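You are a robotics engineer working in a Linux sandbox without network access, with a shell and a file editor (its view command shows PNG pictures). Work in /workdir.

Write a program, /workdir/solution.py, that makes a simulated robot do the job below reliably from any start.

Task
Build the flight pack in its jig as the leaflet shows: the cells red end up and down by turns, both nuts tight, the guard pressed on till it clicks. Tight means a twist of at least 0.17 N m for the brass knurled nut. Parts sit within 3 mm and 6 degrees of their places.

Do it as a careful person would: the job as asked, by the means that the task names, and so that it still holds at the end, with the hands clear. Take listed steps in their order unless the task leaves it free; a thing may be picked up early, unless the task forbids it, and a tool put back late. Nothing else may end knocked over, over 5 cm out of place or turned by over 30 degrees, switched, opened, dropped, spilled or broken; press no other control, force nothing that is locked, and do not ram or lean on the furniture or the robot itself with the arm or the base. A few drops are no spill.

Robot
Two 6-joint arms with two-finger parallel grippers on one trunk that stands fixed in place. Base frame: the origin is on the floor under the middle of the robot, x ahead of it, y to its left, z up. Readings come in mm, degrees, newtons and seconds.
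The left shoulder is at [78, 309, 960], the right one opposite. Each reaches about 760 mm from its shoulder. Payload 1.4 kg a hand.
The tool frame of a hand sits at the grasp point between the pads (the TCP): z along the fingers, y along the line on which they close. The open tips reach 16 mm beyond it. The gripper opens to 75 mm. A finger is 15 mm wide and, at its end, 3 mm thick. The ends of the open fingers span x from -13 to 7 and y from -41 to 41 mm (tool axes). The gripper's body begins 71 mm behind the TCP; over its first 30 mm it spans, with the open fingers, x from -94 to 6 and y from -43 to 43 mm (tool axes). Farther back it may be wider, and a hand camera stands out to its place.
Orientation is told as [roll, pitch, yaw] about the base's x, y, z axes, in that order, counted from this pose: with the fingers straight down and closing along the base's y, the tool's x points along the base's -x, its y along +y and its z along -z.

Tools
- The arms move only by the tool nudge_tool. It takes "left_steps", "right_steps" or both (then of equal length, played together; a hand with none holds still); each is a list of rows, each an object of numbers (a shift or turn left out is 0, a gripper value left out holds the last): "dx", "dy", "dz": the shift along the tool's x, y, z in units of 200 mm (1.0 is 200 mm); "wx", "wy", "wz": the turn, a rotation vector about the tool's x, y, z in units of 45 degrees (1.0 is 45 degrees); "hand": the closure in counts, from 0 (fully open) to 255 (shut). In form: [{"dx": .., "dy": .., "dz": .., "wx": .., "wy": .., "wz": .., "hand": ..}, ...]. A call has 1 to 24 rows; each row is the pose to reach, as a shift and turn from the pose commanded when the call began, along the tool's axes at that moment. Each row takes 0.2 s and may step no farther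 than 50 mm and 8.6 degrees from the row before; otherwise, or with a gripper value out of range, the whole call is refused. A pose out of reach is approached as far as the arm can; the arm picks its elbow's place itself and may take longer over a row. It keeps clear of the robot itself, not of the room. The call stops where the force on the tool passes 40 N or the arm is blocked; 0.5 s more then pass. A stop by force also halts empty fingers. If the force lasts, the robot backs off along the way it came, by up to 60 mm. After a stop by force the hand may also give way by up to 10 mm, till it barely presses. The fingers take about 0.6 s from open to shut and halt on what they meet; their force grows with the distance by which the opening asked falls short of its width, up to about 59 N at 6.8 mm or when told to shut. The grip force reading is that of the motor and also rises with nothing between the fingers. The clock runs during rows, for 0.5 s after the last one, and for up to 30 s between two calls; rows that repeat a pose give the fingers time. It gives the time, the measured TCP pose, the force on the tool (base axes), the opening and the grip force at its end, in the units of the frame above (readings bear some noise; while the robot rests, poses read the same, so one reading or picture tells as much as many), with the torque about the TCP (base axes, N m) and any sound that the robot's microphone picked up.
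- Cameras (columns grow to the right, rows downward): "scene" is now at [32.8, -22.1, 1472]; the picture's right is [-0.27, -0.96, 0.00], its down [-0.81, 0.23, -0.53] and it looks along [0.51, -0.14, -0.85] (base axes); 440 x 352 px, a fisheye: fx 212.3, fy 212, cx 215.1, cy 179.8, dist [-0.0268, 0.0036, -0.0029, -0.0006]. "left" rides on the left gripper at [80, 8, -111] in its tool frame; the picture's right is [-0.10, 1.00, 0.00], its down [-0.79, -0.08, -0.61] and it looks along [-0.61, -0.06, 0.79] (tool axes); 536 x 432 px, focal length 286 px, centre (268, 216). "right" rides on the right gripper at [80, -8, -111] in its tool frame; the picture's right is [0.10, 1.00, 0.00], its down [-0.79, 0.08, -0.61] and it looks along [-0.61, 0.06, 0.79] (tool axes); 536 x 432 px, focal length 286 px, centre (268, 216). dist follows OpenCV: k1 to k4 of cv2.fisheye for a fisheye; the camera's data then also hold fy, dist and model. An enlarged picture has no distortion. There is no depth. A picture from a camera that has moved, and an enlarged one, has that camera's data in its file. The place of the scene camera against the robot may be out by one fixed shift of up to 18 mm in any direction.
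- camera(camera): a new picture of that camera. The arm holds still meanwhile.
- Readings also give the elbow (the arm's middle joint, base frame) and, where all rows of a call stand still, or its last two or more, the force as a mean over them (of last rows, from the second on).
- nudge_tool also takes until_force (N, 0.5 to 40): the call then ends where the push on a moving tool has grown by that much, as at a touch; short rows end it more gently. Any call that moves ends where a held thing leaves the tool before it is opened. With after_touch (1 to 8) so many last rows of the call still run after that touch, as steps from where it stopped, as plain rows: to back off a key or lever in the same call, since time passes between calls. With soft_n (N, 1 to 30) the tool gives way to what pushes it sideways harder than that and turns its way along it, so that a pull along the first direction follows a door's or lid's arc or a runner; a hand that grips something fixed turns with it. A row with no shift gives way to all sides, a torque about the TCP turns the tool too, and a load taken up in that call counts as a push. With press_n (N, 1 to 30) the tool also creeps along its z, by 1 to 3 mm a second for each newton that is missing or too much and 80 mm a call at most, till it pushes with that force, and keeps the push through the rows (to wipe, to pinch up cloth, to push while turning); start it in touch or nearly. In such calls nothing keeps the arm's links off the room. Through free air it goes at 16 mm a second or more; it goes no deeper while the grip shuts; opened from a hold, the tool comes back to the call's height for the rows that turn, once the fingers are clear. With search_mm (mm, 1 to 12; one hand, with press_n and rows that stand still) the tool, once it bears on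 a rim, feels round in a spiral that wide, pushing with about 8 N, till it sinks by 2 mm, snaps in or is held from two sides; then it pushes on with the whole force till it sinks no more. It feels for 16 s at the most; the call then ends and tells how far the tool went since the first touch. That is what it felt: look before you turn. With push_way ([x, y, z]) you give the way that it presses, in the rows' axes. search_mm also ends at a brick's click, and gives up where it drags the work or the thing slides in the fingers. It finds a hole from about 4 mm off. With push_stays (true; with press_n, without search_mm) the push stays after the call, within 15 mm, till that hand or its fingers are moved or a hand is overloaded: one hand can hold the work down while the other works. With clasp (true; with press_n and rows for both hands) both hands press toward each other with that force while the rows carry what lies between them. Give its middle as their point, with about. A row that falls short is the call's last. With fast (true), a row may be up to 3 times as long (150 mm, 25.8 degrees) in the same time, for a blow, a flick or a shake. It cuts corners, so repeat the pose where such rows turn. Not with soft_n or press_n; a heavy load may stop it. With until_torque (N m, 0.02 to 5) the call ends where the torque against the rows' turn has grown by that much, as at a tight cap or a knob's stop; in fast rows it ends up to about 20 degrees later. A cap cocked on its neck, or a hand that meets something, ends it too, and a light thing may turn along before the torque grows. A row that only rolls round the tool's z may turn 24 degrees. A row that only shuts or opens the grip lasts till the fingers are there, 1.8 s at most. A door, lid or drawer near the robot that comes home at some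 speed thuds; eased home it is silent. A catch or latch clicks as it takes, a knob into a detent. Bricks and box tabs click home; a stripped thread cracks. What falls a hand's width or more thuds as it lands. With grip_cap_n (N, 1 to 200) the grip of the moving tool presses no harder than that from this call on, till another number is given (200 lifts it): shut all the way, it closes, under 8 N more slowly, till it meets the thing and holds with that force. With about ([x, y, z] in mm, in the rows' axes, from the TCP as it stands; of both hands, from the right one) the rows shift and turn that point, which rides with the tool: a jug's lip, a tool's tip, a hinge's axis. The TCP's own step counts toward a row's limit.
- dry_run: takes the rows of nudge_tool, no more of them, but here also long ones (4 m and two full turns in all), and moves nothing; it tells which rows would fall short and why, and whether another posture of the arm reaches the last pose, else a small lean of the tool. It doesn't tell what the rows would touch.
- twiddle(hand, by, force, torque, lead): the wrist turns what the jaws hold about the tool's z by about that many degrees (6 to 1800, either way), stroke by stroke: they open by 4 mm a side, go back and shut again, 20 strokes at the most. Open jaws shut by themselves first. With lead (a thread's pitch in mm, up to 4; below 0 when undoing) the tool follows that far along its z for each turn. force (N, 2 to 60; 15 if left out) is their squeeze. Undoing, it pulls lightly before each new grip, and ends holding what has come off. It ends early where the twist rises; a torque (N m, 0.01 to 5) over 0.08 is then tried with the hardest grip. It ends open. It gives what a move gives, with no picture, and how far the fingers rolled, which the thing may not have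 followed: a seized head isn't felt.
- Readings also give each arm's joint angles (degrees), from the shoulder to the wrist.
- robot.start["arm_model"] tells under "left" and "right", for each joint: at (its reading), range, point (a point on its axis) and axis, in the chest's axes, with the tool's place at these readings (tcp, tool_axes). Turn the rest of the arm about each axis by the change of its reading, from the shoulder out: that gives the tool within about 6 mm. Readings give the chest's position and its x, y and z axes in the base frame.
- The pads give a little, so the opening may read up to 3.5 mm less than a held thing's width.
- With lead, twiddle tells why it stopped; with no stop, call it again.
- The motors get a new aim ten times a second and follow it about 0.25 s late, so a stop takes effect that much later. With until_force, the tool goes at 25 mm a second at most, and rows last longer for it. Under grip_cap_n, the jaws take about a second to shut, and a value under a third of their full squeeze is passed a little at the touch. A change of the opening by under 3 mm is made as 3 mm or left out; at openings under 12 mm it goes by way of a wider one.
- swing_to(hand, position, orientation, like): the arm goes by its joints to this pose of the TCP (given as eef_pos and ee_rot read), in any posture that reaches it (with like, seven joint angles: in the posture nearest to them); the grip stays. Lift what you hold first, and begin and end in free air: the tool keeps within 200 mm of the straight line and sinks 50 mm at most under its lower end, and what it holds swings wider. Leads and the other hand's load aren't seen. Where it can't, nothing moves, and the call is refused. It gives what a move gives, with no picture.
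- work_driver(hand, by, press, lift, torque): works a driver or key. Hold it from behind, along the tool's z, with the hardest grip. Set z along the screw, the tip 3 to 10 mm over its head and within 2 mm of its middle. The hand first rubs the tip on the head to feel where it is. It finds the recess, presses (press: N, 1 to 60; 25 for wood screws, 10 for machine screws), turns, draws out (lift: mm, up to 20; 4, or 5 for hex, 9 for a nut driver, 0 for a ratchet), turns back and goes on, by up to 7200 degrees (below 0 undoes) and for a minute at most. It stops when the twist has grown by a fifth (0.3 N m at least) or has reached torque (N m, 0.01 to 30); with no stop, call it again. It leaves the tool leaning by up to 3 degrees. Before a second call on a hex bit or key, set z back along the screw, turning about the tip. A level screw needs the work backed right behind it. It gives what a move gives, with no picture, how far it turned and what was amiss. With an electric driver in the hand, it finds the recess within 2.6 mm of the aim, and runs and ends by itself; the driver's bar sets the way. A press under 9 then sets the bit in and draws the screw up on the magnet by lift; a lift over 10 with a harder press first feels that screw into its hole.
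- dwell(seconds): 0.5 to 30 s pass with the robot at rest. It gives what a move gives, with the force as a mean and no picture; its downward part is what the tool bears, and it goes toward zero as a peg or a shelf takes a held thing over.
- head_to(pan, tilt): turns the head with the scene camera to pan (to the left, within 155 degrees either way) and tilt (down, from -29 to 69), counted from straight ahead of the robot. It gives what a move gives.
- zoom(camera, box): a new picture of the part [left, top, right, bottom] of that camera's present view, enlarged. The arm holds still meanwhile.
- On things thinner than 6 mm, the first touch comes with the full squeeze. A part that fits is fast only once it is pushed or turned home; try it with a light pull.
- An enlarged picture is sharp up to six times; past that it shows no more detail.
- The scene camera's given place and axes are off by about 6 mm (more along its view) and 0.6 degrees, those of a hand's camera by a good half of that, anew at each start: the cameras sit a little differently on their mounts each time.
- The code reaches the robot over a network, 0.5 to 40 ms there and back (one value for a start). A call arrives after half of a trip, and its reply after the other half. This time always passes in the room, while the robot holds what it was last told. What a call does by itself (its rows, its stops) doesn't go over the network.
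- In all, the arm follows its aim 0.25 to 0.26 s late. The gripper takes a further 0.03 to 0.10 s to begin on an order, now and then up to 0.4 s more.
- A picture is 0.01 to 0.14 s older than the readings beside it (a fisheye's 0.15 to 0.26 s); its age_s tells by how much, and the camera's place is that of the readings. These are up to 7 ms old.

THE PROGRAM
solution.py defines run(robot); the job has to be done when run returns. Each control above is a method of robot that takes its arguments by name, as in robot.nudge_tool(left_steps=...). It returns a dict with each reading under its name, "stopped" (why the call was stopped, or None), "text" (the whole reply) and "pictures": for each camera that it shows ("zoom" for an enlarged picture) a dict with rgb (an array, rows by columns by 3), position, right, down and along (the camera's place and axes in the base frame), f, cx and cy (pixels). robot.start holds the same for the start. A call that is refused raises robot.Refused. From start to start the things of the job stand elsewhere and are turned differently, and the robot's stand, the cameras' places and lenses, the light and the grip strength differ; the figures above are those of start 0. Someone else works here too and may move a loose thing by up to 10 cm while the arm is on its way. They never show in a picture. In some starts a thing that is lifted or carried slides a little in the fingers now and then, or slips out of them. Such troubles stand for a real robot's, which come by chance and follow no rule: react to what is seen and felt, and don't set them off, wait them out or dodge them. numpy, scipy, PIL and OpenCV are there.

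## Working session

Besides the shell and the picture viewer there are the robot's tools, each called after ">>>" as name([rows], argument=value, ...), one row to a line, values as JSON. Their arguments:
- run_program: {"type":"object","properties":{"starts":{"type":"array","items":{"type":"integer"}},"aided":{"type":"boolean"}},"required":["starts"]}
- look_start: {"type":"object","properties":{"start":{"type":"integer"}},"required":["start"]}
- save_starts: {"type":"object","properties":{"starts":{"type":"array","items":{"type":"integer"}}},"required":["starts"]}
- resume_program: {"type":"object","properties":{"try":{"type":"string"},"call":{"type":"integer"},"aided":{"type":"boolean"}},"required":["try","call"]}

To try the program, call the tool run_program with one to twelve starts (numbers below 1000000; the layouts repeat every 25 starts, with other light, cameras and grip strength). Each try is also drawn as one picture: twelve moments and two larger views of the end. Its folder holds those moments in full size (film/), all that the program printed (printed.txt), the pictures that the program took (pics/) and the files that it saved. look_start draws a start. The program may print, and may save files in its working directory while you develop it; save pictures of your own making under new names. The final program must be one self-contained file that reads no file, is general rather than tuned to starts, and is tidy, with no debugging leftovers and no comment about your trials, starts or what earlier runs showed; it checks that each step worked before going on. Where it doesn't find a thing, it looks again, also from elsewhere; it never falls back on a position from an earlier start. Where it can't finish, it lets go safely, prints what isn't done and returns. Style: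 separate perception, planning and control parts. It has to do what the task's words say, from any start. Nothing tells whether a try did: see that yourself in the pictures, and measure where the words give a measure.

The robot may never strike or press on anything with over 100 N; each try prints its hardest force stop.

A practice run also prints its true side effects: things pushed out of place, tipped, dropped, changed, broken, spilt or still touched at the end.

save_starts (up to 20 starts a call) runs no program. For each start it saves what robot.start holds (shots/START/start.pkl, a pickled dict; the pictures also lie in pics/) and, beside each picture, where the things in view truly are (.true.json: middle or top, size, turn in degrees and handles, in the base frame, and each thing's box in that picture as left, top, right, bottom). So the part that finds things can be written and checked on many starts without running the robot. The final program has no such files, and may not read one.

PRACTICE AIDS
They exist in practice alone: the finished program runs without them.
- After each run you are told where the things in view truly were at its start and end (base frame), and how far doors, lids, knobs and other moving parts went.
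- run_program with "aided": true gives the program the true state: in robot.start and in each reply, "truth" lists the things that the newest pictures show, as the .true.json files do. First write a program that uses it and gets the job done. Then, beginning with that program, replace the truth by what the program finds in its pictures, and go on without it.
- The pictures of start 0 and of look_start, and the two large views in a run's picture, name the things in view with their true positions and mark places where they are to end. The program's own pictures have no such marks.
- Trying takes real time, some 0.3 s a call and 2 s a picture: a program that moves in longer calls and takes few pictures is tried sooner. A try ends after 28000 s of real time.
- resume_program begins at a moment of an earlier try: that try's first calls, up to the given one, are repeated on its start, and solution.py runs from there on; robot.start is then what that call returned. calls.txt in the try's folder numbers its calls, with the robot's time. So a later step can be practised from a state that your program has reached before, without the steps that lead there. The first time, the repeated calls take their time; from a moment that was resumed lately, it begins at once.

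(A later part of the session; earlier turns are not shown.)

```bash
cd /workdir; ls -la . src; wc -l src/*.py *.py
```

```text
.:
total 96
drwxr-xr-x  8 agent agent 4096 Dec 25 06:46 .
drwxr-xr-x 22 root  root  4096 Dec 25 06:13 ..
drwxr-xr-x  2 agent agent 4096 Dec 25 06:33 __pycache__
-rw-r--r--  1 agent agent 2072 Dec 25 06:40 ba.py
-rw-r--r--  1 agent agent 1247 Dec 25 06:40 cal1.py
-rw-r--r--  1 agent agent 6818 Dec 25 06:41 cal2.pkl
-rw-r--r--  1 agent agent 1752 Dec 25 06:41 cal2.py
-rw-r--r--  1 agent agent 2463 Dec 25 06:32 dev.py
-rw-r--r--  1 agent agent  609 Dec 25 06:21 dump_true.py
-rw-r--r--  1 agent agent  849 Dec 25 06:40 eng.py
-rw-r--r--  1 agent agent 1669 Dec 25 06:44 fing1.py
-rw-r--r--  1 agent agent 3274 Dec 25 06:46 fing2.py
-rw-r--r--  1 agent agent 2251 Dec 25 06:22 kin.py
-rw-r--r--  1 agent agent 3489 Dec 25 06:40 models.py
-rw-r--r--  1 agent agent  732 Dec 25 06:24 mont.py
-rw-r--r--  1 agent agent  973 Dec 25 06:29 ortho.py
drwxr-xr-x  2 agent agent 4096 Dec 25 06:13 pics
drwxr-xr-x 20 agent agent 4096 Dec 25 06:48 runs
drwxr-xr-x 22 agent agent 4096 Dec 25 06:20 shots
-rw-r--r--  1 agent agent  703 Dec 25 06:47 solution.py
drwxr-xr-x  2 agent agent 4096 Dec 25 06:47 src
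drwxr-xr-x  3 agent agent 4096 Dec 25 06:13 start0

src:
total 48
drwxr-xr-x 2 agent agent  4096 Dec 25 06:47 .
drwxr-xr-x 8 agent agent  4096 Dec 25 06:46 ..
-rw-r--r-- 1 agent agent  2906 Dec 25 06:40 a_base.py
-rw-r--r-- 1 agent agent  7720 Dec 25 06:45 b_shapes.py
-rw-r--r-- 1 agent agent   494 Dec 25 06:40 c_colours.py
-rw-r--r-- 1 agent agent 13963 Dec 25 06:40 e_fit.py
-rw-r--r-- 1 agent agent  4136 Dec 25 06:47 h_kin.py
  118 src/a_base.py
  155 src/b_shapes.py
    9 src/c_colours.py
  280 src/e_fit.py
   84 src/h_kin.py
   40 ba.py
   22 cal1.py
   28 cal2.py
   50 dev.py
   12 dump_true.py
   16 eng.py
   34 fing1.py
   63 fing2.py
   50 kin.py
   35 models.py
   14 mont.py
   20 ortho.py
   17 solution.py
 1047 total
```

```bash
cd /workdir; cat src/a_base.py src/b_shapes.py src/c_colours.py
```

```text
"""Builds the flight pack in its jig.

The file has four parts: geometry (poses, shapes of the parts), perception (finding the parts and
fitting their shapes to the pictures), planning (reach, clearance, grasps) and control (the arms
and the assembly steps). Lengths are in mm, angles in radians unless a name says degrees.
"""
import itertools

import cv2
import numpy as np
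from scipy.spatial import ConvexHull
from scipy.spatial.transform import Rotation

cv2.setNumThreads(1)

# ======================================================================================
# Geometry
# ======================================================================================

DEG = np.pi / 180
UP = np.array([0.0, 0.0, 1.0])
FINGERS_DOWN = np.diag([-1.0, 1.0, -1.0])


def unit(v):
    v = np.asarray(v, float)
    return v / np.maximum(np.linalg.norm(v, axis=-1, keepdims=True), 1e-12)


def rot(vector):
    return Rotation.from_rotvec(vector).as_matrix()


def rotvec(matrix):
    return Rotation.from_matrix(matrix).as_rotvec()


def pose(position=(0, 0, 0), axes=None):
    out = np.eye(4)
    out[:3, 3] = position
    if axes is not None:
        out[:3, :3] = axes
    return out


def flat_pose(x, y, z, yaw=0.0):
    return pose((x, y, z), rot(UP * yaw))


def inverse(t):
    return pose(-t[:3, :3].T @ t[:3, 3], t[:3, :3].T)


def apply(t, points):
    return np.asarray(points, float) @ t[:3, :3].T + t[:3, 3]


def shifted(t, shift):
    return pose(t[:3, 3] + shift, t[:3, :3])


def nudged(t, twist):
    """The pose after a small shift and turn along its own axes."""
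    return t @ pose(twist[:3], rot(twist[3:]))


def twist_between(a, b):
    d = inverse(a) @ b
    return np.r_[d[:3, 3], rotvec(d[:3, :3])]


def blend(a, b, share):
    turn = rotvec(a[:3, :3].T @ b[:3, :3])
    return pose(a[:3, 3] + share * (b[:3, 3] - a[:3, 3]), a[:3, :3] @ rot(turn * share))


def yaw_of(t):
    return np.arctan2(t[1, 0], t[0, 0])


def tilt_of(t):
    return np.arccos(np.clip(t[2, 2], -1, 1))


def wrap(angle, period=2 * np.pi):
    return (angle + period / 2) % period - period / 2


def orthonormal(matrix):
    u, _, vt = np.linalg.svd(matrix)
    return u @ vt


def spread(shift, turn_deg):
    """Standard deviations of a pose along its own axes."""
    return np.r_[np.broadcast_to(shift, 3), np.broadcast_to(turn_deg, 3) * DEG].astype(float)


class Frame:
    """A pose that may ride on another frame."""

    def __init__(self, local, parent=None):
        self.local = local
        self.parent = parent

    @property
    def world(self):
        return self.local if self.parent is None else self.parent.world @ self.local

    def chain(self):
        return [self] + (self.parent.chain() if self.parent else [])

    def attach(self, parent):
        world = self.world
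        self.parent = parent
        self.local = world if parent is None else inverse(parent.world) @ world


class Prism:
    """An upright box (half sizes hx, hy, corner radius r) or cylinder (radius r alone)."""

    def __init__(self, material, z0, z1, x=0.0, y=0.0, hx=None, hy=None, r=0.0, rims='tb', sides=True):
        self.material, self.z0, self.z1, self.x, self.y, self.r = material, z0, z1, x, y, r
        self.round = hx is None
        self.hx, self.hy = (r, r) if self.round else (hx, hy)
        self.rims, self.sides = rims, sides

    def outline(self, step):
        """Points and tangents along the outline, without the rounded corners of a box."""
        if self.round:
            count = max(12, int(round(2 * np.pi * self.r / step / 4)) * 4)
            a = (np.arange(count) + 0.5) * 2 * np.pi / count
            return self.r * np.c_[np.cos(a), np.sin(a)] + (self.x, self.y), np.c_[-np.sin(a), np.cos(a)]
        points, tangents = [], []
        for axis, half, other in ((0, self.hx, self.hy), (1, self.hy, self.hx)):
            along = stations(self.r - half, half - self.r, step)
            for side in (-other, other):
                p = np.c_[along, np.full(len(along), side)]
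                points.append(p if axis == 0 else p[:, ::-1])
                tangents.append(np.tile(np.eye(2)[axis], (len(along), 1)))
        return np.vstack(points) + (self.x, self.y), np.vstack(tangents)

    def uprights(self):
        """Centres of the upright roundings, whose silhouettes depend on the view."""
        if self.round:
            return [(self.x, self.y, 0, 0)]
        return [(self.x + i * (self.hx - self.r), self.y + j * (self.hy - self.r), i, j)
                for i in (-1, 1) for j in (-1, 1)]


def stations(low, high, step):
    """Evenly spread positions between two ends; short stretches get them closer together."""
    length = high - low
    if length < 0.8:
        return np.zeros(0)
    count = int(round(max(length / (2 * step), min(length / step * 1.4, 8), 1)))
    return low + length * (np.arange(count) + 0.5) / count


def prism_table(prisms):
    return np.array([[p.x, p.y, p.hx, p.hy, p.z0, p.z1, p.round] for p in prisms], float).reshape(-1, 7)


def slab(origin, inverse_dir, low, high):
    a, b = (low - origin) * inverse_dir, (high - origin) * inverse_dir
    return np.minimum(a, b), np.maximum(a, b)


def prism_spans(table, origin, dirs):
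    """Where rays enter and leave each prism, and through which face (0 x, 1 y, 2 end)."""
    x, y, hx, hy, z0, z1, is_round = table.T
    dx, dy, dz = dirs.T[:, :, None]
    x_in, x_out = slab(origin[0], 1 / dx, x - hx, x + hx)
    y_in, y_out = slab(origin[1], 1 / dy, y - hy, y + hy)
    k = is_round > 0
    if k.any():
        ox, oy = origin[0] - x[k], origin[1] - y[k]
        a, b = dx * dx + dy * dy, dx * ox + dy * oy
        disc = b * b - a * (ox * ox + oy * oy - hx[k] ** 2)
        root = np.where(disc > 0, np.sqrt(np.abs(disc)), -1.0)
        x_in[:, k], x_out[:, k] = (-b - root) / a, (-b + root) / a
        y_in[:, k], y_out[:, k] = -np.inf, np.inf
    z_in, z_out = slab(origin[2], 1 / dz, z0, z1)
    t_in = np.maximum(np.maximum(x_in, y_in), z_in)
    t_out = np.minimum(np.minimum(x_out, y_out), z_out)
    return t_in, t_out, 2 * (t_in == z_in) + (t_in == y_in), 2 * (t_out == z_out) + (t_out == y_out)


class Shape:
    """Solid prisms; the holes pierce the first of them, the marks are painted on."""

    def __init__(self, solids, holes=(), marks=(), step=2.5):
        self.solids, self.holes, self.marks = list(solids), list(holes), list(marks)
        drawn = self.solids + self.marks
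        self.table, self.hole_table = prism_table(drawn), prism_table(self.holes)
        self.materials = np.array([MATERIALS.index(p.material) for p in drawn])
        t = self.table
        self.low = np.r_[(t[:, :2] - t[:, 2:4]).min(0), t[:, 4].min()]
        self.high = np.r_[(t[:, :2] + t[:, 2:4]).max(0), t[:, 5].max()]
        self.corners = np.array(list(itertools.product(*zip(self.low, self.high))))
        points, tangents, self.upright = [], [], []
        for p in drawn + self.holes:
            xy, tangent = p.outline(step)
            for z in [z for z, rim in ((p.z1, 't'), (p.z0, 'b')) if rim in p.rims]:
                points.append(np.c_[xy, np.full(len(xy), z)])
                tangents.append(np.c_[tangent, np.zeros(len(xy))])
            if p.sides:
                self.upright += [(*u, p.r, z) for u in p.uprights() for z in stations(p.z0, p.z1, step)]
        self.points, self.tangents = np.vstack(points), np.vstack(tangents)
        self.upright = np.array(self.upright).reshape(-1, 6)

    def edges(self, eye):
        """Points and tangents of the edges for an eye at that place; the last item tells which count."""
        x, y, i, j, r, z = np.tile(self.upright, (2, 1)).T
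        side = np.repeat([1, -1], len(self.upright))
        dx, dy = eye[0] - x, eye[1] - y
        a = np.arctan2(dy, dx) + side * np.arccos(np.clip(r / np.maximum(np.hypot(dx, dy), 1e-6), 0, 1))
        outer = (np.cos(a) * i >= 0) & (np.sin(a) * j >= 0)
        points = np.vstack([self.points, np.c_[x + r * np.cos(a), y + r * np.sin(a), z]])
        tangents = np.vstack([self.tangents, np.tile(UP, (len(x), 1))])
        return points, tangents, np.r_[np.ones(len(self.points), bool), outer]

    def cast(self, origin, dirs):
        """Distance, material, face number and flatness of the first surface along each ray."""
        t_in, t_out, face, _ = prism_spans(self.table, origin, dirs)
        rows = np.arange(len(dirs))
        if self.holes:
            h_in, h_out, _, h_face = prism_spans(self.hole_table, origin, dirs)
            inside = (h_in <= t_in[:, :1] + 0.01) & (t_in[:, :1] < h_out)
            which, through = inside.argmax(1), inside.any(1)
            t_in[:, 0] = np.where(through, h_out[rows, which], t_in[:, 0])
            face[:, 0] = np.where(through, h_face[rows, which] + 4, face[:, 0])
        t_in[(t_in >= t_out - 0.005) | (t_in < 0)] = np.inf
        first = t_in.argmin(1)
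        face = face[rows, first]
        return t_in[rows, first], self.materials[first], first * 8 + face, face % 4 >= 2


class Hull:
    """A convex piece of the gripper; its edges are those of its silhouette."""

    def __init__(self, points, step=1.5):
        self.corners = np.array(points, float)
        hull = ConvexHull(self.corners)
        self.planes = np.unique(hull.equations.round(5), axis=0)
        self.low, self.high = self.corners.min(0), self.corners.max(0)
        rows = []
        for i, j in itertools.combinations(range(len(points)), 2):
            faces = [k for k, face in enumerate(hull.simplices) if i in face and j in face]
            if len(faces) == 2:
                a, b = self.corners[[i, j]]
                rows += [np.r_[a + unit(b - a) * s, unit(b - a), hull.equations[faces].ravel()]
                         for s in stations(0, np.linalg.norm(b - a), step)]
        self.points, self.tangents, self.face_a, self.face_b = np.split(np.array(rows), [3, 6, 10], axis=1)

    def edges(self, eye):
        return self.points, self.tangents, (self.face_a @ np.r_[eye, 1]) * (self.face_b @ np.r_[eye, 1]) < 0

    def cast(self, origin, dirs):
        slope = dirs @ self.planes[:, :3].T
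        t = -(self.planes[:, :3] @ origin + self.planes[:, 3]) / np.where(slope == 0, 1e-12, slope)
        t_in = np.where(slope < 0, t, -np.inf).max(1)
        t_out = np.where(slope >= 0, t, np.inf).min(1)
        zeros = np.zeros(len(dirs), int)
        return np.where((t_in < t_out) & (t_in > 0), t_in, np.inf), zeros + MATERIALS.index('robot'), zeros, zeros > 0


class Body(Frame):
    def __init__(self, name, shape, local, parent=None):
        super().__init__(local, parent)
        self.name, self.shape = name, shape


# Colour of each material on a level face, in a picture where the table top reads 200.
COLOURS = dict(
    table=(200, 200, 200), robot=(24, 24, 24), black=(48, 50, 56), grey=(105, 108, 116), white=(190, 190, 190),
    steel=(170, 170, 175), wood=(198, 175, 128), red=(185, 38, 42), orange=(228, 112, 42), green=(38, 118, 48),
    yellow=(220, 185, 30), copper=(190, 140, 50), gold=(200, 160, 60), blue=(78, 108, 145), teal=(40, 150, 130),
    brass=(178, 135, 40))
MATERIALS = list(COLOURS)
```

```bash
cd /workdir; cat src/e_fit.py src/h_kin.py
```

```text
# ======================================================================================
# Perception
# ======================================================================================

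TABLE_Z = 740.0
DARK = 14.0
PALETTE = np.array(list(COLOURS.values()), np.float32)
TO_TONE = np.array([[0.3, 0.5, 0.2], [1, -1, 0], [-0.5, -0.5, 1]], np.float32)


def tone(rgb):
    """Logarithmic brightness and two colour ratios."""
    return np.log(np.maximum(rgb, 0) + DARK) @ TO_TONE.T


def likeness(seen, expected):
    """How well tones match, from 0 to 1; shade changes brightness and weakens colour."""
    colour = expected[..., 1:]
    strength = np.linalg.norm(colour, axis=-1)
    way = colour / np.maximum(strength, 1e-3)[..., None]
    miss = seen[..., 1:] - colour
    along = (miss * way).sum(-1)
    across = (miss * miss).sum(-1) - along * along
    cost = (((seen[..., 0] - expected[..., 0]) / 0.55) ** 2 + (along / (0.13 + 0.28 * strength)) ** 2
            + across / (0.11 + 0.09 * strength) ** 2)
    return 1 / (1 + cost / 3) ** 2


def table_colour(rgb):
    """The commonest bright, nearly neutral colour of a picture."""
    pixels = rgb[::4, ::4].reshape(-1, 3).astype(np.float32)
    t = tone(pixels)
    keep = (t[:, 0] > np.percentile(t[:, 0], 60)) & (np.abs(t[:, 1]) < 0.3) & (np.abs(t[:, 2]) < 0.3)
    return np.median(pixels[keep], axis=0) if keep.sum() > 50 else np.full(3, 170.0, np.float32)


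def camera_pose(picture):
    return pose(picture['position'], orthonormal(np.array([picture[k] for k in ('right', 'down', 'along')]).T))


class View:
    """A white-balanced picture and the frame of its camera."""

    def __init__(self, picture, camera):
        self.camera, self.f = camera, picture['f']
        self.centre = np.array([picture['cx'], picture['cy']]) - 0.5
        self.size = np.array(picture['rgb'].shape[1::-1])
        self.raw = picture['rgb']
        self.balance(table_colour(self.raw))

    def balance(self, white):
        self.rgb = self.raw.astype(np.float32) * (200 / np.asarray(white, np.float32))

    def project(self, points):
        local = apply(inverse(self.camera.world), points)
        return self.centre + self.f * local[..., :2] / np.maximum(local[..., 2:], 1.0)

    def rays(self, pixels):
        flat = (pixels - self.centre) / self.f
        return unit(np.concatenate([flat, np.ones_like(flat[..., :1])], -1) @ self.camera.world[:3, :3].T)

    def at_height(self, pixels, z):
        eye, rays = self.camera.world[:3, 3], self.rays(np.asarray(pixels, float))
        return eye + rays * (z - eye[2]) / rays[..., 2:]

    def inside(self, pixels, border):
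        return ((pixels > border) & (pixels < self.size - 1 - border)).all(-1)

    def sample(self, pixels, image=None):
        return cv2.remap(self.rgb if image is None else image, pixels.astype(np.float32), None, cv2.INTER_LINEAR,
                         borderMode=cv2.BORDER_REPLICATE)


def cast(bodies, eye, rays):
    """The first surface along each ray: distance, material, face, flatness and body number."""
    depth = np.where(rays[:, 2] < -0.01, (TABLE_Z - eye[2]) / np.minimum(rays[:, 2], -0.01), 1e4)
    material, face = np.zeros(len(rays), int), np.zeros(len(rays), int)
    level, owner = np.ones(len(rays), bool), np.full(len(rays), -1)
    for number, body in enumerate(bodies):
        back = inverse(body.world)
        origin, dirs = apply(back, eye), rays @ back[:3, :3].T + 1e-9
        near, far = slab(origin, 1 / dirs, body.shape.low, body.shape.high)
        near, far = near.max(1), far.min(1)
        k = np.flatnonzero((near < far) & (near < depth) & (far > 0))
        if len(k):
            t, m, f, flat = body.shape.cast(origin, dirs[k])
            won = t < depth[k]
            k = k[won]
            depth[k], material[k], face[k], level[k] = t[won], m[won], f[won] + 1000 * (number + 1), flat[won]
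            owner[k] = number
    return depth, material, face, level, owner


class Edges:
    """The visible edge points of some bodies in one view, with the colours expected on both sides."""

    SIDE_SHADE = 0.62

    def __init__(self, view, targets, bodies):
        self.view, self.targets = view, targets
        eye = view.camera.world[:3, 3]
        points, tangents, owner, index = [], [], [], []
        for number, body in enumerate(targets):
            p, t, counts = body.shape.edges(apply(inverse(body.world), eye))
            points.append(apply(body.world, p[counts]))
            tangents.append(t[counts] @ body.world[:3, :3].T)
            owner.append(np.full(counts.sum(), number))
            index.append(np.flatnonzero(counts))
        self.points, tangents = np.vstack(points), np.vstack(tangents)
        self.owner, self.index = np.concatenate(owner), np.concatenate(index)
        self.pixels = view.project(self.points)
        along = view.project(self.points + tangents * 0.1) - self.pixels
        self.normals = unit(along)[:, ::-1] * (1, -1)
        self.length = np.linalg.norm(along, axis=1) * 10
        self.keep(view.inside(self.pixels, 4))
        distance = np.linalg.norm(self.points - eye, axis=1)
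        self.keep(cast(bodies, eye, unit(self.points - eye))[0] > distance - 0.5)
        offsets = np.array([-2.6, -0.7, 0.7, 2.6])
        beside = self.pixels[:, None] + self.normals[:, None] * offsets[:, None]
        _, material, face, level, _ = (a.reshape(-1, 4) for a in cast(bodies, eye, view.rays(beside).reshape(-1, 3)))
        self.material, self.level = material[:, [0, 3]], level[:, [0, 3]]
        self.colours = PALETTE[self.material] * np.where(self.level, 1, self.SIDE_SHADE)[..., None].astype(np.float32)
        self.tones = tone(self.colours)
        contrast = np.linalg.norm(self.tones[:, 1] - self.tones[:, 0], axis=1)
        kind = material * 2 + level
        clean = (kind[:, 0] == kind[:, 1]) & (kind[:, 2] == kind[:, 3])
        crease = self.material[:, 0] == self.material[:, 1]
        self.weight = np.where(clean, 1, 0.15) * np.where(crease, 0.5, 1) * np.clip(self.length, 0.2, 1)
        self.keep((contrast > 0.12) & (face[:, 1] != face[:, 2]))

    def keep(self, mask):
        for name, value in list(vars(self).items()):
            if isinstance(value, np.ndarray):
                setattr(self, name, value[mask])

    def __len__(self):
        return len(self.points)

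    def scores(self, before, after, tones):
        """How much a step between two tones looks like the expected edge, from 0 to 1."""
        step, wanted = after - before, tones[..., 1, :] - tones[..., 0, :]
        size = np.linalg.norm(step, axis=-1) + 1e-6
        cosine = (step * wanted).sum(-1) / (size * np.linalg.norm(wanted, axis=-1))
        a, b = likeness(before, tones[..., 0, :]), likeness(after, tones[..., 1, :])
        match = np.sqrt(np.maximum(a, b) * (0.1 + 0.9 * np.minimum(a, b)))
        return match * np.clip(0.45 + 0.55 * cosine, 0.05, 1) * size / (size + 0.15)

    def search(self, reach):
        """Edge candidates along each normal: their offsets in pixels and their scores."""
        steps = np.arange(-reach - 4, reach + 4.01, 0.5)
        line = self.pixels[:, None] + self.normals[:, None] * steps[:, None]
        sideways = (self.normals[:, ::-1] * (1, -1))[:, None]
        rgb = sum(self.view.sample(line + sideways * k) for k in (-1.2, 0, 1.2)) / 3
        tones = tone(rgb)
        n = len(steps)
        before = (tones[:, 2:n - 14] + tones[:, 4:n - 12]) / 2
        after = (tones[:, 12:n - 4] + tones[:, 14:n - 2]) / 2
        slope = 2 * (rgb[:, 8:n - 6] - rgb[:, 6:n - 8]) + 2 * (rgb[:, 9:n - 5] - rgb[:, 5:n - 9]) \
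            + (rgb[:, 10:n - 4] - rgb[:, 4:n - 10])
        slope = np.linalg.norm(slope, axis=-1)
        left, middle, right = slope[:, :-2], slope[:, 1:-1], slope[:, 2:]
        peak = (middle >= left) & (middle > right) & (middle > 18)
        score = np.where(peak, self.scores(before, after, self.tones[:, None]), 0)
        offset = steps[8:n - 8] + 0.25 * (right - left) / np.maximum(2 * middle - left - right, 1e-6)
        best = np.argsort(-score, axis=1)[:, :4]
        self.score = np.take_along_axis(score, best, 1)
        self.offset = np.where(self.score > 0, np.take_along_axis(offset, best, 1), 1e3)

    def pull(self):
        """Pixels that each point moves along its normal for each mm of shift in the world."""
        camera = self.view.camera.world
        local = apply(inverse(camera), self.points)
        slant = (self.normals * local[:, :2]).sum(1) / local[:, 2]
        return (np.c_[self.normals, -slant] * self.view.f / local[:, 2:]) @ camera[:3, :3].T

    def jacobian(self, frames):
        pull = self.pull()
        out = np.zeros((len(self), 6 * len(frames)))
        for k, frame in enumerate(frames):
            sign = np.array([float(frame in body.chain()) for body in self.targets])[self.owner]
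            sign -= frame in self.view.camera.chain()
            world = frame.world
            moment = np.cross(self.points - world[:3, 3], pull)
            out[:, 6 * k:6 * k + 6] = sign[:, None] * np.c_[pull @ world[:3, :3], moment @ world[:3, :3]]
        return out

    def choose(self, predicted, width):
        """The likeliest candidate of each point: its offset and the trust in it."""
        fit = self.score / (1 + ((self.offset - predicted[:, None]) / width) ** 2) ** 2
        best = fit.argmax(1)[:, None]
        return np.take_along_axis(self.offset, best, 1)[:, 0], np.take_along_axis(fit, best, 1)[:, 0]

    def best_shift(self, reach):
        """The shift of all points in the picture, up to so many pixels, that suits the edges best."""
        stride = max(1.5, reach / 14)
        tones = tone(cv2.GaussianBlur(self.view.rgb, (0, 0), 0.5 * stride))
        k = np.linspace(0, len(self) - 1, min(len(self), 260)).astype(int)
        grid = np.arange(-reach, reach + 0.1, stride)
        shifts = np.stack(np.meshgrid(grid, grid), -1).reshape(-1, 2)
        spots, gap = self.pixels[k, None] + shifts, self.normals[k, None] * (1 + 0.6 * stride)
        score = self.scores(self.view.sample(spots - gap, tones), self.view.sample(spots + gap, tones),
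                            self.tones[k, None])
        ways = (np.arctan2(*self.normals[k].T) // (np.pi / 4)).astype(int) % 4
        total = (1 / np.sqrt(np.bincount(ways)[ways])) @ score
        return shifts[np.argmax(total * (1 - 0.1 * (shifts ** 2).sum(1) / reach ** 2))]


class Fit:
    """Moves the free frames, within their spreads, till the bodies' edges lie on those in the views."""

    NOISE = 1.0

    def __init__(self, views, targets, bodies, free):
        self.views, self.targets, self.bodies = views, targets, bodies
        self.frames = list(free)
        self.prior = [frame.local.copy() for frame in self.frames]
        self.stiffness = np.diag(1 / np.concatenate([free[frame] for frame in self.frames]) ** 2)
        self.information = self.stiffness
        self.edges = []

    def move(self, step):
        for k, frame in enumerate(self.frames):
            frame.local = nudged(frame.local, step[6 * k:6 * k + 6])

    def solve(self, jacobian, offset, weight):
        strain = np.concatenate([twist_between(p, f.local) for p, f in zip(self.prior, self.frames)])
        weighted = jacobian.T * (weight / self.NOISE ** 2)
        self.information = weighted @ jacobian + self.stiffness
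        return np.linalg.solve(self.information, weighted @ offset - self.stiffness @ strain)

    def coarse(self, reach_mm, targets=None, views=None):
        """Brings the targets near their place in each view by a plain search in the picture."""
        rows, offsets = [], []
        for view in views or self.views:
            edges = Edges(view, targets or self.targets, self.bodies)
            if len(edges) > 12:
                scale = np.median(np.linalg.norm(edges.pull(), axis=1))
                rows.append(edges.jacobian(self.frames))
                offsets.append(edges.normals @ edges.best_shift(min(reach_mm * scale, 120)))
        if rows:
            offset = np.concatenate(offsets)
            self.move(self.solve(np.vstack(rows), offset, np.full(len(offset), 2 / len(offset))))
        return self

    def refine(self, *reaches):
        """One round of edge search for each reach in pixels."""
        for reach in reaches:
            self.edges = [e for e in (Edges(view, self.targets, self.bodies) for view in self.views) if len(e)]
            if not self.edges:
                break
            for edges in self.edges:
                edges.search(reach)
            blocks = [edges.jacobian(self.frames) for edges in self.edges]
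            jacobian, weight = np.vstack(blocks), np.concatenate([e.weight for e in self.edges])
            step = np.zeros(jacobian.shape[1])
            for width in np.geomspace(reach, max(0.9, reach / 6), 7):
                chosen = [e.choose(block @ step, width) for e, block in zip(self.edges, blocks)]
                offset, trust = (np.concatenate(c) for c in zip(*chosen))
                step = self.solve(jacobian, offset, weight * trust / max(1, width / 2) ** 2)
            for edges, block in zip(self.edges, blocks):
                edges.found, edges.trust = edges.choose(block @ step, 1.5)
                edges.miss = edges.found - block @ step
            self.move(step)
        return self

    def support(self, body, views=None):
        """The share of a body's visible edge that was found where the fit has it, and its point count."""
        found = total = 0.0
        for edges in self.edges:
            if views is None or edges.view in views:
                mine = edges.owner == self.targets.index(body)
                found += edges.weight[mine] @ (edges.trust[mine] > 0.16)
                total += edges.weight[mine].sum()
        return found / max(total, 1e-6), total

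    def covariance(self, frame):
        k = 6 * self.frames.index(frame)
        return np.linalg.inv(self.information)[k:k + 6, k:k + 6]


# ======================================================================================
# Planning
# ======================================================================================

MOVING_JOINTS = [0, 1, 3, 4, 5, 6]


def skew(v):
    return np.array([[0, -v[2], v[1]], [v[2], 0, -v[0]], [-v[1], v[0], 0]])


class Kinematics:
    """Forward and inverse kinematics of one arm, in the terms of its readings."""

    def __init__(self, start, side):
        model = start['arm_model'][side]
        chest = pose(start['chest position'], orthonormal(np.array(start['chest axes']).T))
        self.zero = np.array(model['at'])[MOVING_JOINTS] * DEG
        self.limits = np.array(model['range'])[MOVING_JOINTS] * DEG
        self.points = apply(chest, np.array(model['point'])[MOVING_JOINTS])
        self.axes = unit(np.array(model['axis'])[MOVING_JOINTS] @ chest[:3, :3].T)
        self.tool = chest @ pose(model['tcp'], orthonormal(np.array(model['tool_axes']).T))
        tool, points, axes = self.chain(np.array([0, 0, 90, 90, 90, 0]) * DEG)
        self.base = points[0]
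        self.signs = np.sign([axes[0, 2], axes[4, 0], axes[5, 2]])
        wrist = np.r_[points[5, :2], points[4, 2]]
        self.wrist = apply(inverse(tool), wrist)
        self.shoulder = np.array([points[1, 0] - self.base[0], points[1, 2]])
        self.upper = points[2, 2] - points[1, 2]
        fore = points[3] - points[2]
        self.fore, self.fore_angle = np.hypot(fore[0], fore[2]), np.arctan2(fore[0], fore[2])
        self.link = points[3, 2] - wrist[2]

    def chain(self, q):
        t, points, axes = np.eye(4), [], []
        for point, axis, angle in zip(self.points, self.axes, q - self.zero):
            points.append(apply(t, point))
            axes.append(t[:3, :3] @ axis)
            k = skew(axis)
            turn = np.eye(3) + np.sin(angle) * k + (1 - np.cos(angle)) * k @ k
            t = t @ pose(point - turn @ point, turn)
        return t @ self.tool, np.array(points), np.array(axes)

    def forward(self, q):
        return self.chain(q)[0]

    def jacobian(self, q):
        """Shift and turn of the tool along the base axes for each joint."""
        tool, points, axes = self.chain(q)
        return np.vstack([np.cross(axes, tool[:3, 3] - points).T, axes.T])

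    def solve(self, tools):
        """Joint angles for one or many tool poses, and the angle left to the nearest limit."""
        axes = tools[..., :3, :3]
        wrist = tools[..., :3, 3] + axes @ self.wrist
        dx, dy = wrist[..., 0] - self.base[0], wrist[..., 1] - self.base[1]
        swing = np.arctan2(dy, dx)
        m = axes @ FINGERS_DOWN
        c, s = np.cos(swing)[..., None], np.sin(swing)[..., None]
        row0, row1 = c * m[..., 0, :] + s * m[..., 1, :], c * m[..., 1, :] - s * m[..., 0, :]
        pitch = np.arctan2(row0[..., 2], m[..., 2, 2])
        side = np.arcsin(np.clip(-row1[..., 2], -1, 1))
        roll = np.arctan2(row1[..., 0], row1[..., 1])
        r = np.hypot(dx, dy) + self.link * np.sin(pitch) - self.shoulder[0]
        z = wrist[..., 2] + self.link * np.cos(pitch) - self.shoulder[1]
        cosine = (r * r + z * z - self.upper ** 2 - self.fore ** 2) / (2 * self.upper * self.fore)
        bend = np.arccos(np.clip(cosine, -1, 1))
        q2 = np.arctan2(r, z) - np.arctan2(self.fore * np.sin(bend), self.upper + self.fore * np.cos(bend))
        q3 = bend - self.fore_angle + np.pi / 2
        q = np.stack([self.signs[0] * swing, q2, q3, pitch + np.pi - q2 - q3, np.pi / 2 + self.signs[1] * side,
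                      self.signs[2] * roll], -1)
        room = np.minimum(q - self.limits[:, 0], self.limits[:, 1] - q).min(-1)
        return q, np.minimum(room, np.where(cosine < 1, (bend - 14 * DEG) / 2, 1 - cosine - 7 * DEG))

    def exact(self, tool):
        q = self.solve(tool)[0]
        for _ in range(2):
            at = self.forward(q)
            miss = np.r_[tool[:3, 3] - at[:3, 3], 200 * rotvec(tool[:3, :3] @ at[:3, :3].T)]
            j = self.jacobian(q) * np.repeat([1, 200], 3)[:, None]
            q = q + np.linalg.solve(j.T @ j + 20 * np.eye(6), j.T @ miss)
        return q
```

```bash
cd /workdir; cat models.py eng.py dev.py
```

```text
# parametric models for calibration
P=dict(hl=84.,hw=13.5,cr=3.,pitch=21.5,post=76.,
 sh_h=24.,sh_floor=3.,pocket=9.7,sl_r=4.5,sl_z=56.,post_r=2.5,post_z=93.,disc=5.,mk_h=5.,mk_z0=12.,mk_z1=21.,
 sp_h=10.,sp_hole=9.7,sp_end=3.0,
 bd_h=2.,bd_end=3.0,cn_x=32.,cn_hx=10.,cn_hy=7.,cn_z=13.,pl_hx=8.,pl_hy=4.,pl_z=20.,cn_r=1.5,st_y=-10.,st_hy=1.5,st_hx=16.,st_p=43.,
 cv_h=10.,cv_end=3.0,w_hx=11.,w_hy=8.,
 j_hx=110.,j_hy=33.,j_z=5.,f_hx=94.,f_hy=23.5,f_z=16.,f_r=4.,n_hx=84.5,n_hy=14.,r_x=-90.,r_hx=4.,r_hy=20.,sc_x=103.,sc_r=3.,rs_x0=-91.,rs_x1=-67.,rs_z0=6.,rs_z1=15.,
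 rk_hx=75.,rk_hy=50.,rk_z=24.,rk_hole=10.,
 cd_hx=62.,cd_hy=20.,cd_z=4.,cd_x=51.,cd_bx=4.,cd_by=17.,cd_bz=14.,
 c_r=9.15,c_h=65.,c_sh=64.,c_band=54.,c_btn=4.,c_neg=7.,
 nt_r=11.4,nt_h=13.,nt_hole=2.5,g_hx=10.5,g_hy=7.,g_h=14.,g_r=2.)
def shapes(E,P):
    Prism,Shape=E.Prism,E.Shape
    class D: pass
    d=D(); d.__dict__.update(P)
    px=[(i-2.5)*d.pitch for i in range(6)]
    bar=lambda m,h: Prism(m,0,h,hx=d.hl,hy=d.hw,r=d.cr)
    ends=lambda r,h:[Prism(None,0,h,x=x,r=r,sides=False) for x in(-d.post,d.post)]
    S={}
    S['shell']=Shape([bar('black',d.sh_h),Prism('red',d.sh_h,d.sl_z,x=-d.post,r=d.sl_r),Prism('steel',d.sh_h,d.sl_z,x=d.post,r=d.sl_r)]+[Prism('steel',d.sl_z,d.post_z,x=x,r=d.post_r,rims='') for x in(-d.post,d.post)],
        [Prism(None,d.sh_floor,d.sh_h,x=x,r=d.pocket,rims='t',sides=False) for x in px],
        [Prism('red' if i%2==0 else 'white',d.mk_z0,d.mk_z1,x=x,y=s*d.hw,hx=d.mk_h,hy=0.1) for i,x in enumerate(px) for s in(-1,1)]+[Prism('gold',d.sh_floor-1,d.sh_floor+.1,x=x,r=d.disc,rims='t',sides=False) for x in px])
    S['spacer']=Shape([bar('orange',d.sp_h)],[Prism(None,0,d.sp_h,x=x,r=d.sp_hole,sides=False) for x in px]+ends(d.sp_end,d.sp_h))
    S['board']=Shape([bar('green',d.bd_h),Prism('yellow',d.bd_h,d.cn_z,x=d.cn_x,hx=d.cn_hx,hy=d.cn_hy,r=d.cn_r,rims='b'),Prism('yellow',d.cn_z,d.pl_z,x=d.cn_x,hx=d.pl_hx,hy=d.pl_hy,r=d.cn_r,rims='t')],ends(d.bd_end,d.bd_h),
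        [Prism('copper',d.bd_h-.1,d.bd_h+.05,x=i*d.st_p,y=d.st_y,hx=d.st_hx,hy=d.st_hy,rims='t',sides=False) for i in(-1,0,1)])
    S['cover']=Shape([bar('blue',d.cv_h)],ends(d.cv_end,d.cv_h)+[Prism(None,0,d.cv_h,x=d.cn_x,hx=d.w_hx,hy=d.w_hy,sides=False)])
    S['jig']=Shape([Prism('grey',d.j_z,d.f_z,hx=d.f_hx,hy=d.f_hy,r=d.f_r),Prism('wood',0,d.j_z,hx=d.j_hx,hy=d.j_hy)],[Prism(None,d.j_z,d.f_z,hx=d.n_hx,hy=d.n_hy,sides=False)],
        [Prism('red',d.f_z-.1,d.f_z+.1,x=d.r_x,hx=d.r_hx,hy=d.r_hy,rims='t',sides=False),Prism('red',d.rs_z0,d.rs_z1,x=(d.rs_x0+d.rs_x1)/2,y=-d.f_hy,hx=(d.rs_x1-d.rs_x0)/2,hy=.1)])
    S['rack']=Shape([Prism('wood',0,d.rk_z,hx=d.rk_hx,hy=d.rk_hy)],[Prism(None,4,d.rk_z,x=x,y=y,r=d.rk_hole,rims='t',sides=False) for x in(-52,0,52) for y in(-28,28)],step=4)
    S['stand']=Shape([Prism('wood',0,d.cd_z,hx=d.cd_hx,hy=d.cd_hy)]+[Prism('wood',d.cd_z,d.cd_bz,x=s*d.cd_x,hx=d.cd_bx,hy=d.cd_by) for s in(-1,1)],step=4)
    S['up']=Shape([Prism('teal',0,d.c_band,r=d.c_r),Prism('red',d.c_band,d.c_sh,r=d.c_r,rims='t'),Prism('steel',d.c_sh,d.c_h,r=d.c_btn,rims='t',sides=False)])
    S['down']=Shape([Prism('teal',d.c_h-d.c_band,d.c_h,r=d.c_r),Prism('red',d.c_h-d.c_sh,d.c_h-d.c_band,r=d.c_r,rims='b')],marks=[Prism('steel',d.c_h-.1,d.c_h+.1,r=d.c_neg,rims='t',sides=False)])
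    S['nut']=Shape([Prism('brass',0,d.nt_h,r=d.nt_r)],[Prism(None,0,d.nt_h,r=d.nt_hole,rims='t',sides=False)],step=1.5)
    S['guard']=Shape([Prism('red',0,d.g_h,hx=d.g_hx,hy=d.g_hy,r=d.g_r)],step=1.5)
    return S
import types,glob,sys,numpy as np,cv2
np.set_printoptions(precision=2,suppress=True,linewidth=200)
def load(files=None):
    E=types.ModuleType('E'); sys.modules['E']=E
    for f in sorted(glob.glob('/workdir/src/*.py')):
        if files is None or f.split('/')[-1][0] in files: exec(compile(open(f).read(),f,'exec'),E.__dict__)
    return E
def draw(E,view,targets,bodies,scale=2,edges=None):
    im=cv2.resize(np.ascontiguousarray(view.raw[:,:,::-1]),None,fx=scale,fy=scale,interpolation=cv2.INTER_CUBIC)
    e=E.Edges(view,targets,bodies)
    if len(e):
        e.search(3); o,t=e.choose(np.zeros(len(e)),1.5)
        for p,tt,w in zip(e.pixels,t,e.weight):
            c=((p+0.5)*scale-0.5)*16
            cv2.circle(im,(int(c[0]),int(c[1])),int(16*(1.2 if w>0.3 else 0.6)),(0,255,0) if tt>0.16 else (255,0,255),-1,cv2.LINE_AA,4)
    return im
import numpy as np, pickle, cv2
from kin import *
class Log:
    def __init__(s,robot): s.r=robot; s.log=[]; s.start=robot.start; s.Refused=robot.Refused
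    def __getattr__(s,n):
        def f(**k):
            r=getattr(s.r,n)(**k); s.log.append((n,k,r)); return r
        return f
    def save(s): pickle.dump((s.start,s.log),open('log.pkl','wb'))
class H:
    def __init__(s,robot,hand):
        s.r=robot; s.h=hand; s.arm=Arm(robot.start,hand); s.last=robot.start
        s.p,s.R=s.read()
    def read(s): return np.array(s.last[s.h+'_eef_pos']),rpy2R(s.last[s.h+'_ee_rot'])
    def q(s):
        q=np.radians(np.array(s.last[s.h+'_joint angles'])[IDX]); return s.arm.ik(*s.read(),q)[0]
    def swing(s,p,rpy):
        s.last=s.r.swing_to(hand=s.h,position=[float(v) for v in p],orientation=[float(v) for v in rpy]); s.p=np.array(p,float); s.R=rpy2R(rpy)
    def rows(s,poses,grip=None,**k):
        rows=[]
        for p,R in poses:
            d=s.R.T@(p-s.p)/200; w=np.degrees(Rot.from_matrix(s.R.T@R).as_rotvec())/45
            rows.append(dict(zip(('dx','dy','dz','wx','wy','wz'),map(float,np.r_[d,w]))))
            if grip is not None: rows[-1]['hand']=grip
        s.last=s.r.nudge_tool(**{s.h+'_steps':rows},**k); s.p,s.R=np.array(poses[-1][0],float),poses[-1][1]
        return s.last
    def go(s,p,R=None,step=30,hold=0,**k):
        R=s.R if R is None else R; p=np.array(p,float)
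        w=Rot.from_matrix(s.R.T@R).as_rotvec()
        n=int(max(np.linalg.norm(p-s.p)/step,np.degrees(np.linalg.norm(w))/8,0))+1
        P=[(s.p+(p-s.p)*i/n,s.R@Rot.from_rotvec(w*i/n).as_matrix()) for i in range(1,n+1)]
        P+=[P[-1]]*hold
        for i in range(0,len(P),24): s.rows(P[i:i+24],**k)
        return s.last
    def goq(s,q,**k): return s.go(*s.arm.fk(q),**k)
def proj(p,X):
    d=np.array(X)-p['position']; z=d@p['along']
    return np.array([p['cx']+p['f']*(d@p['right'])/z,p['cy']+p['f']*(d@p['down'])/z])
def cam_in_tool(hand):
    sg=1 if hand=='left' else -1
    return np.array([80,8*sg,-111.])
def view_pose(hand,X,dist,rpy,ang=17):
    R=rpy2R(rpy); c=cam_in_tool(hand); a=np.radians(ang)
    d=np.array([-np.sin(a),0,np.cos(a)])
    return np.array(X)-R@(c+d*dist),R
def zoom_at(robot,cam,p,X,size):
    u=proj(p,X); z=(np.array(X)-p['position'])@p['along']; h=max(size/2*p['f']/z,20)
    u=np.clip(u,[h,h],[536-h,432-h])
    b=[u[0]-h,u[1]-h,u[0]+h,u[1]+h]
    return robot.zoom(camera=cam,box=[int(v) for v in b])['pictures']['zoom']
```

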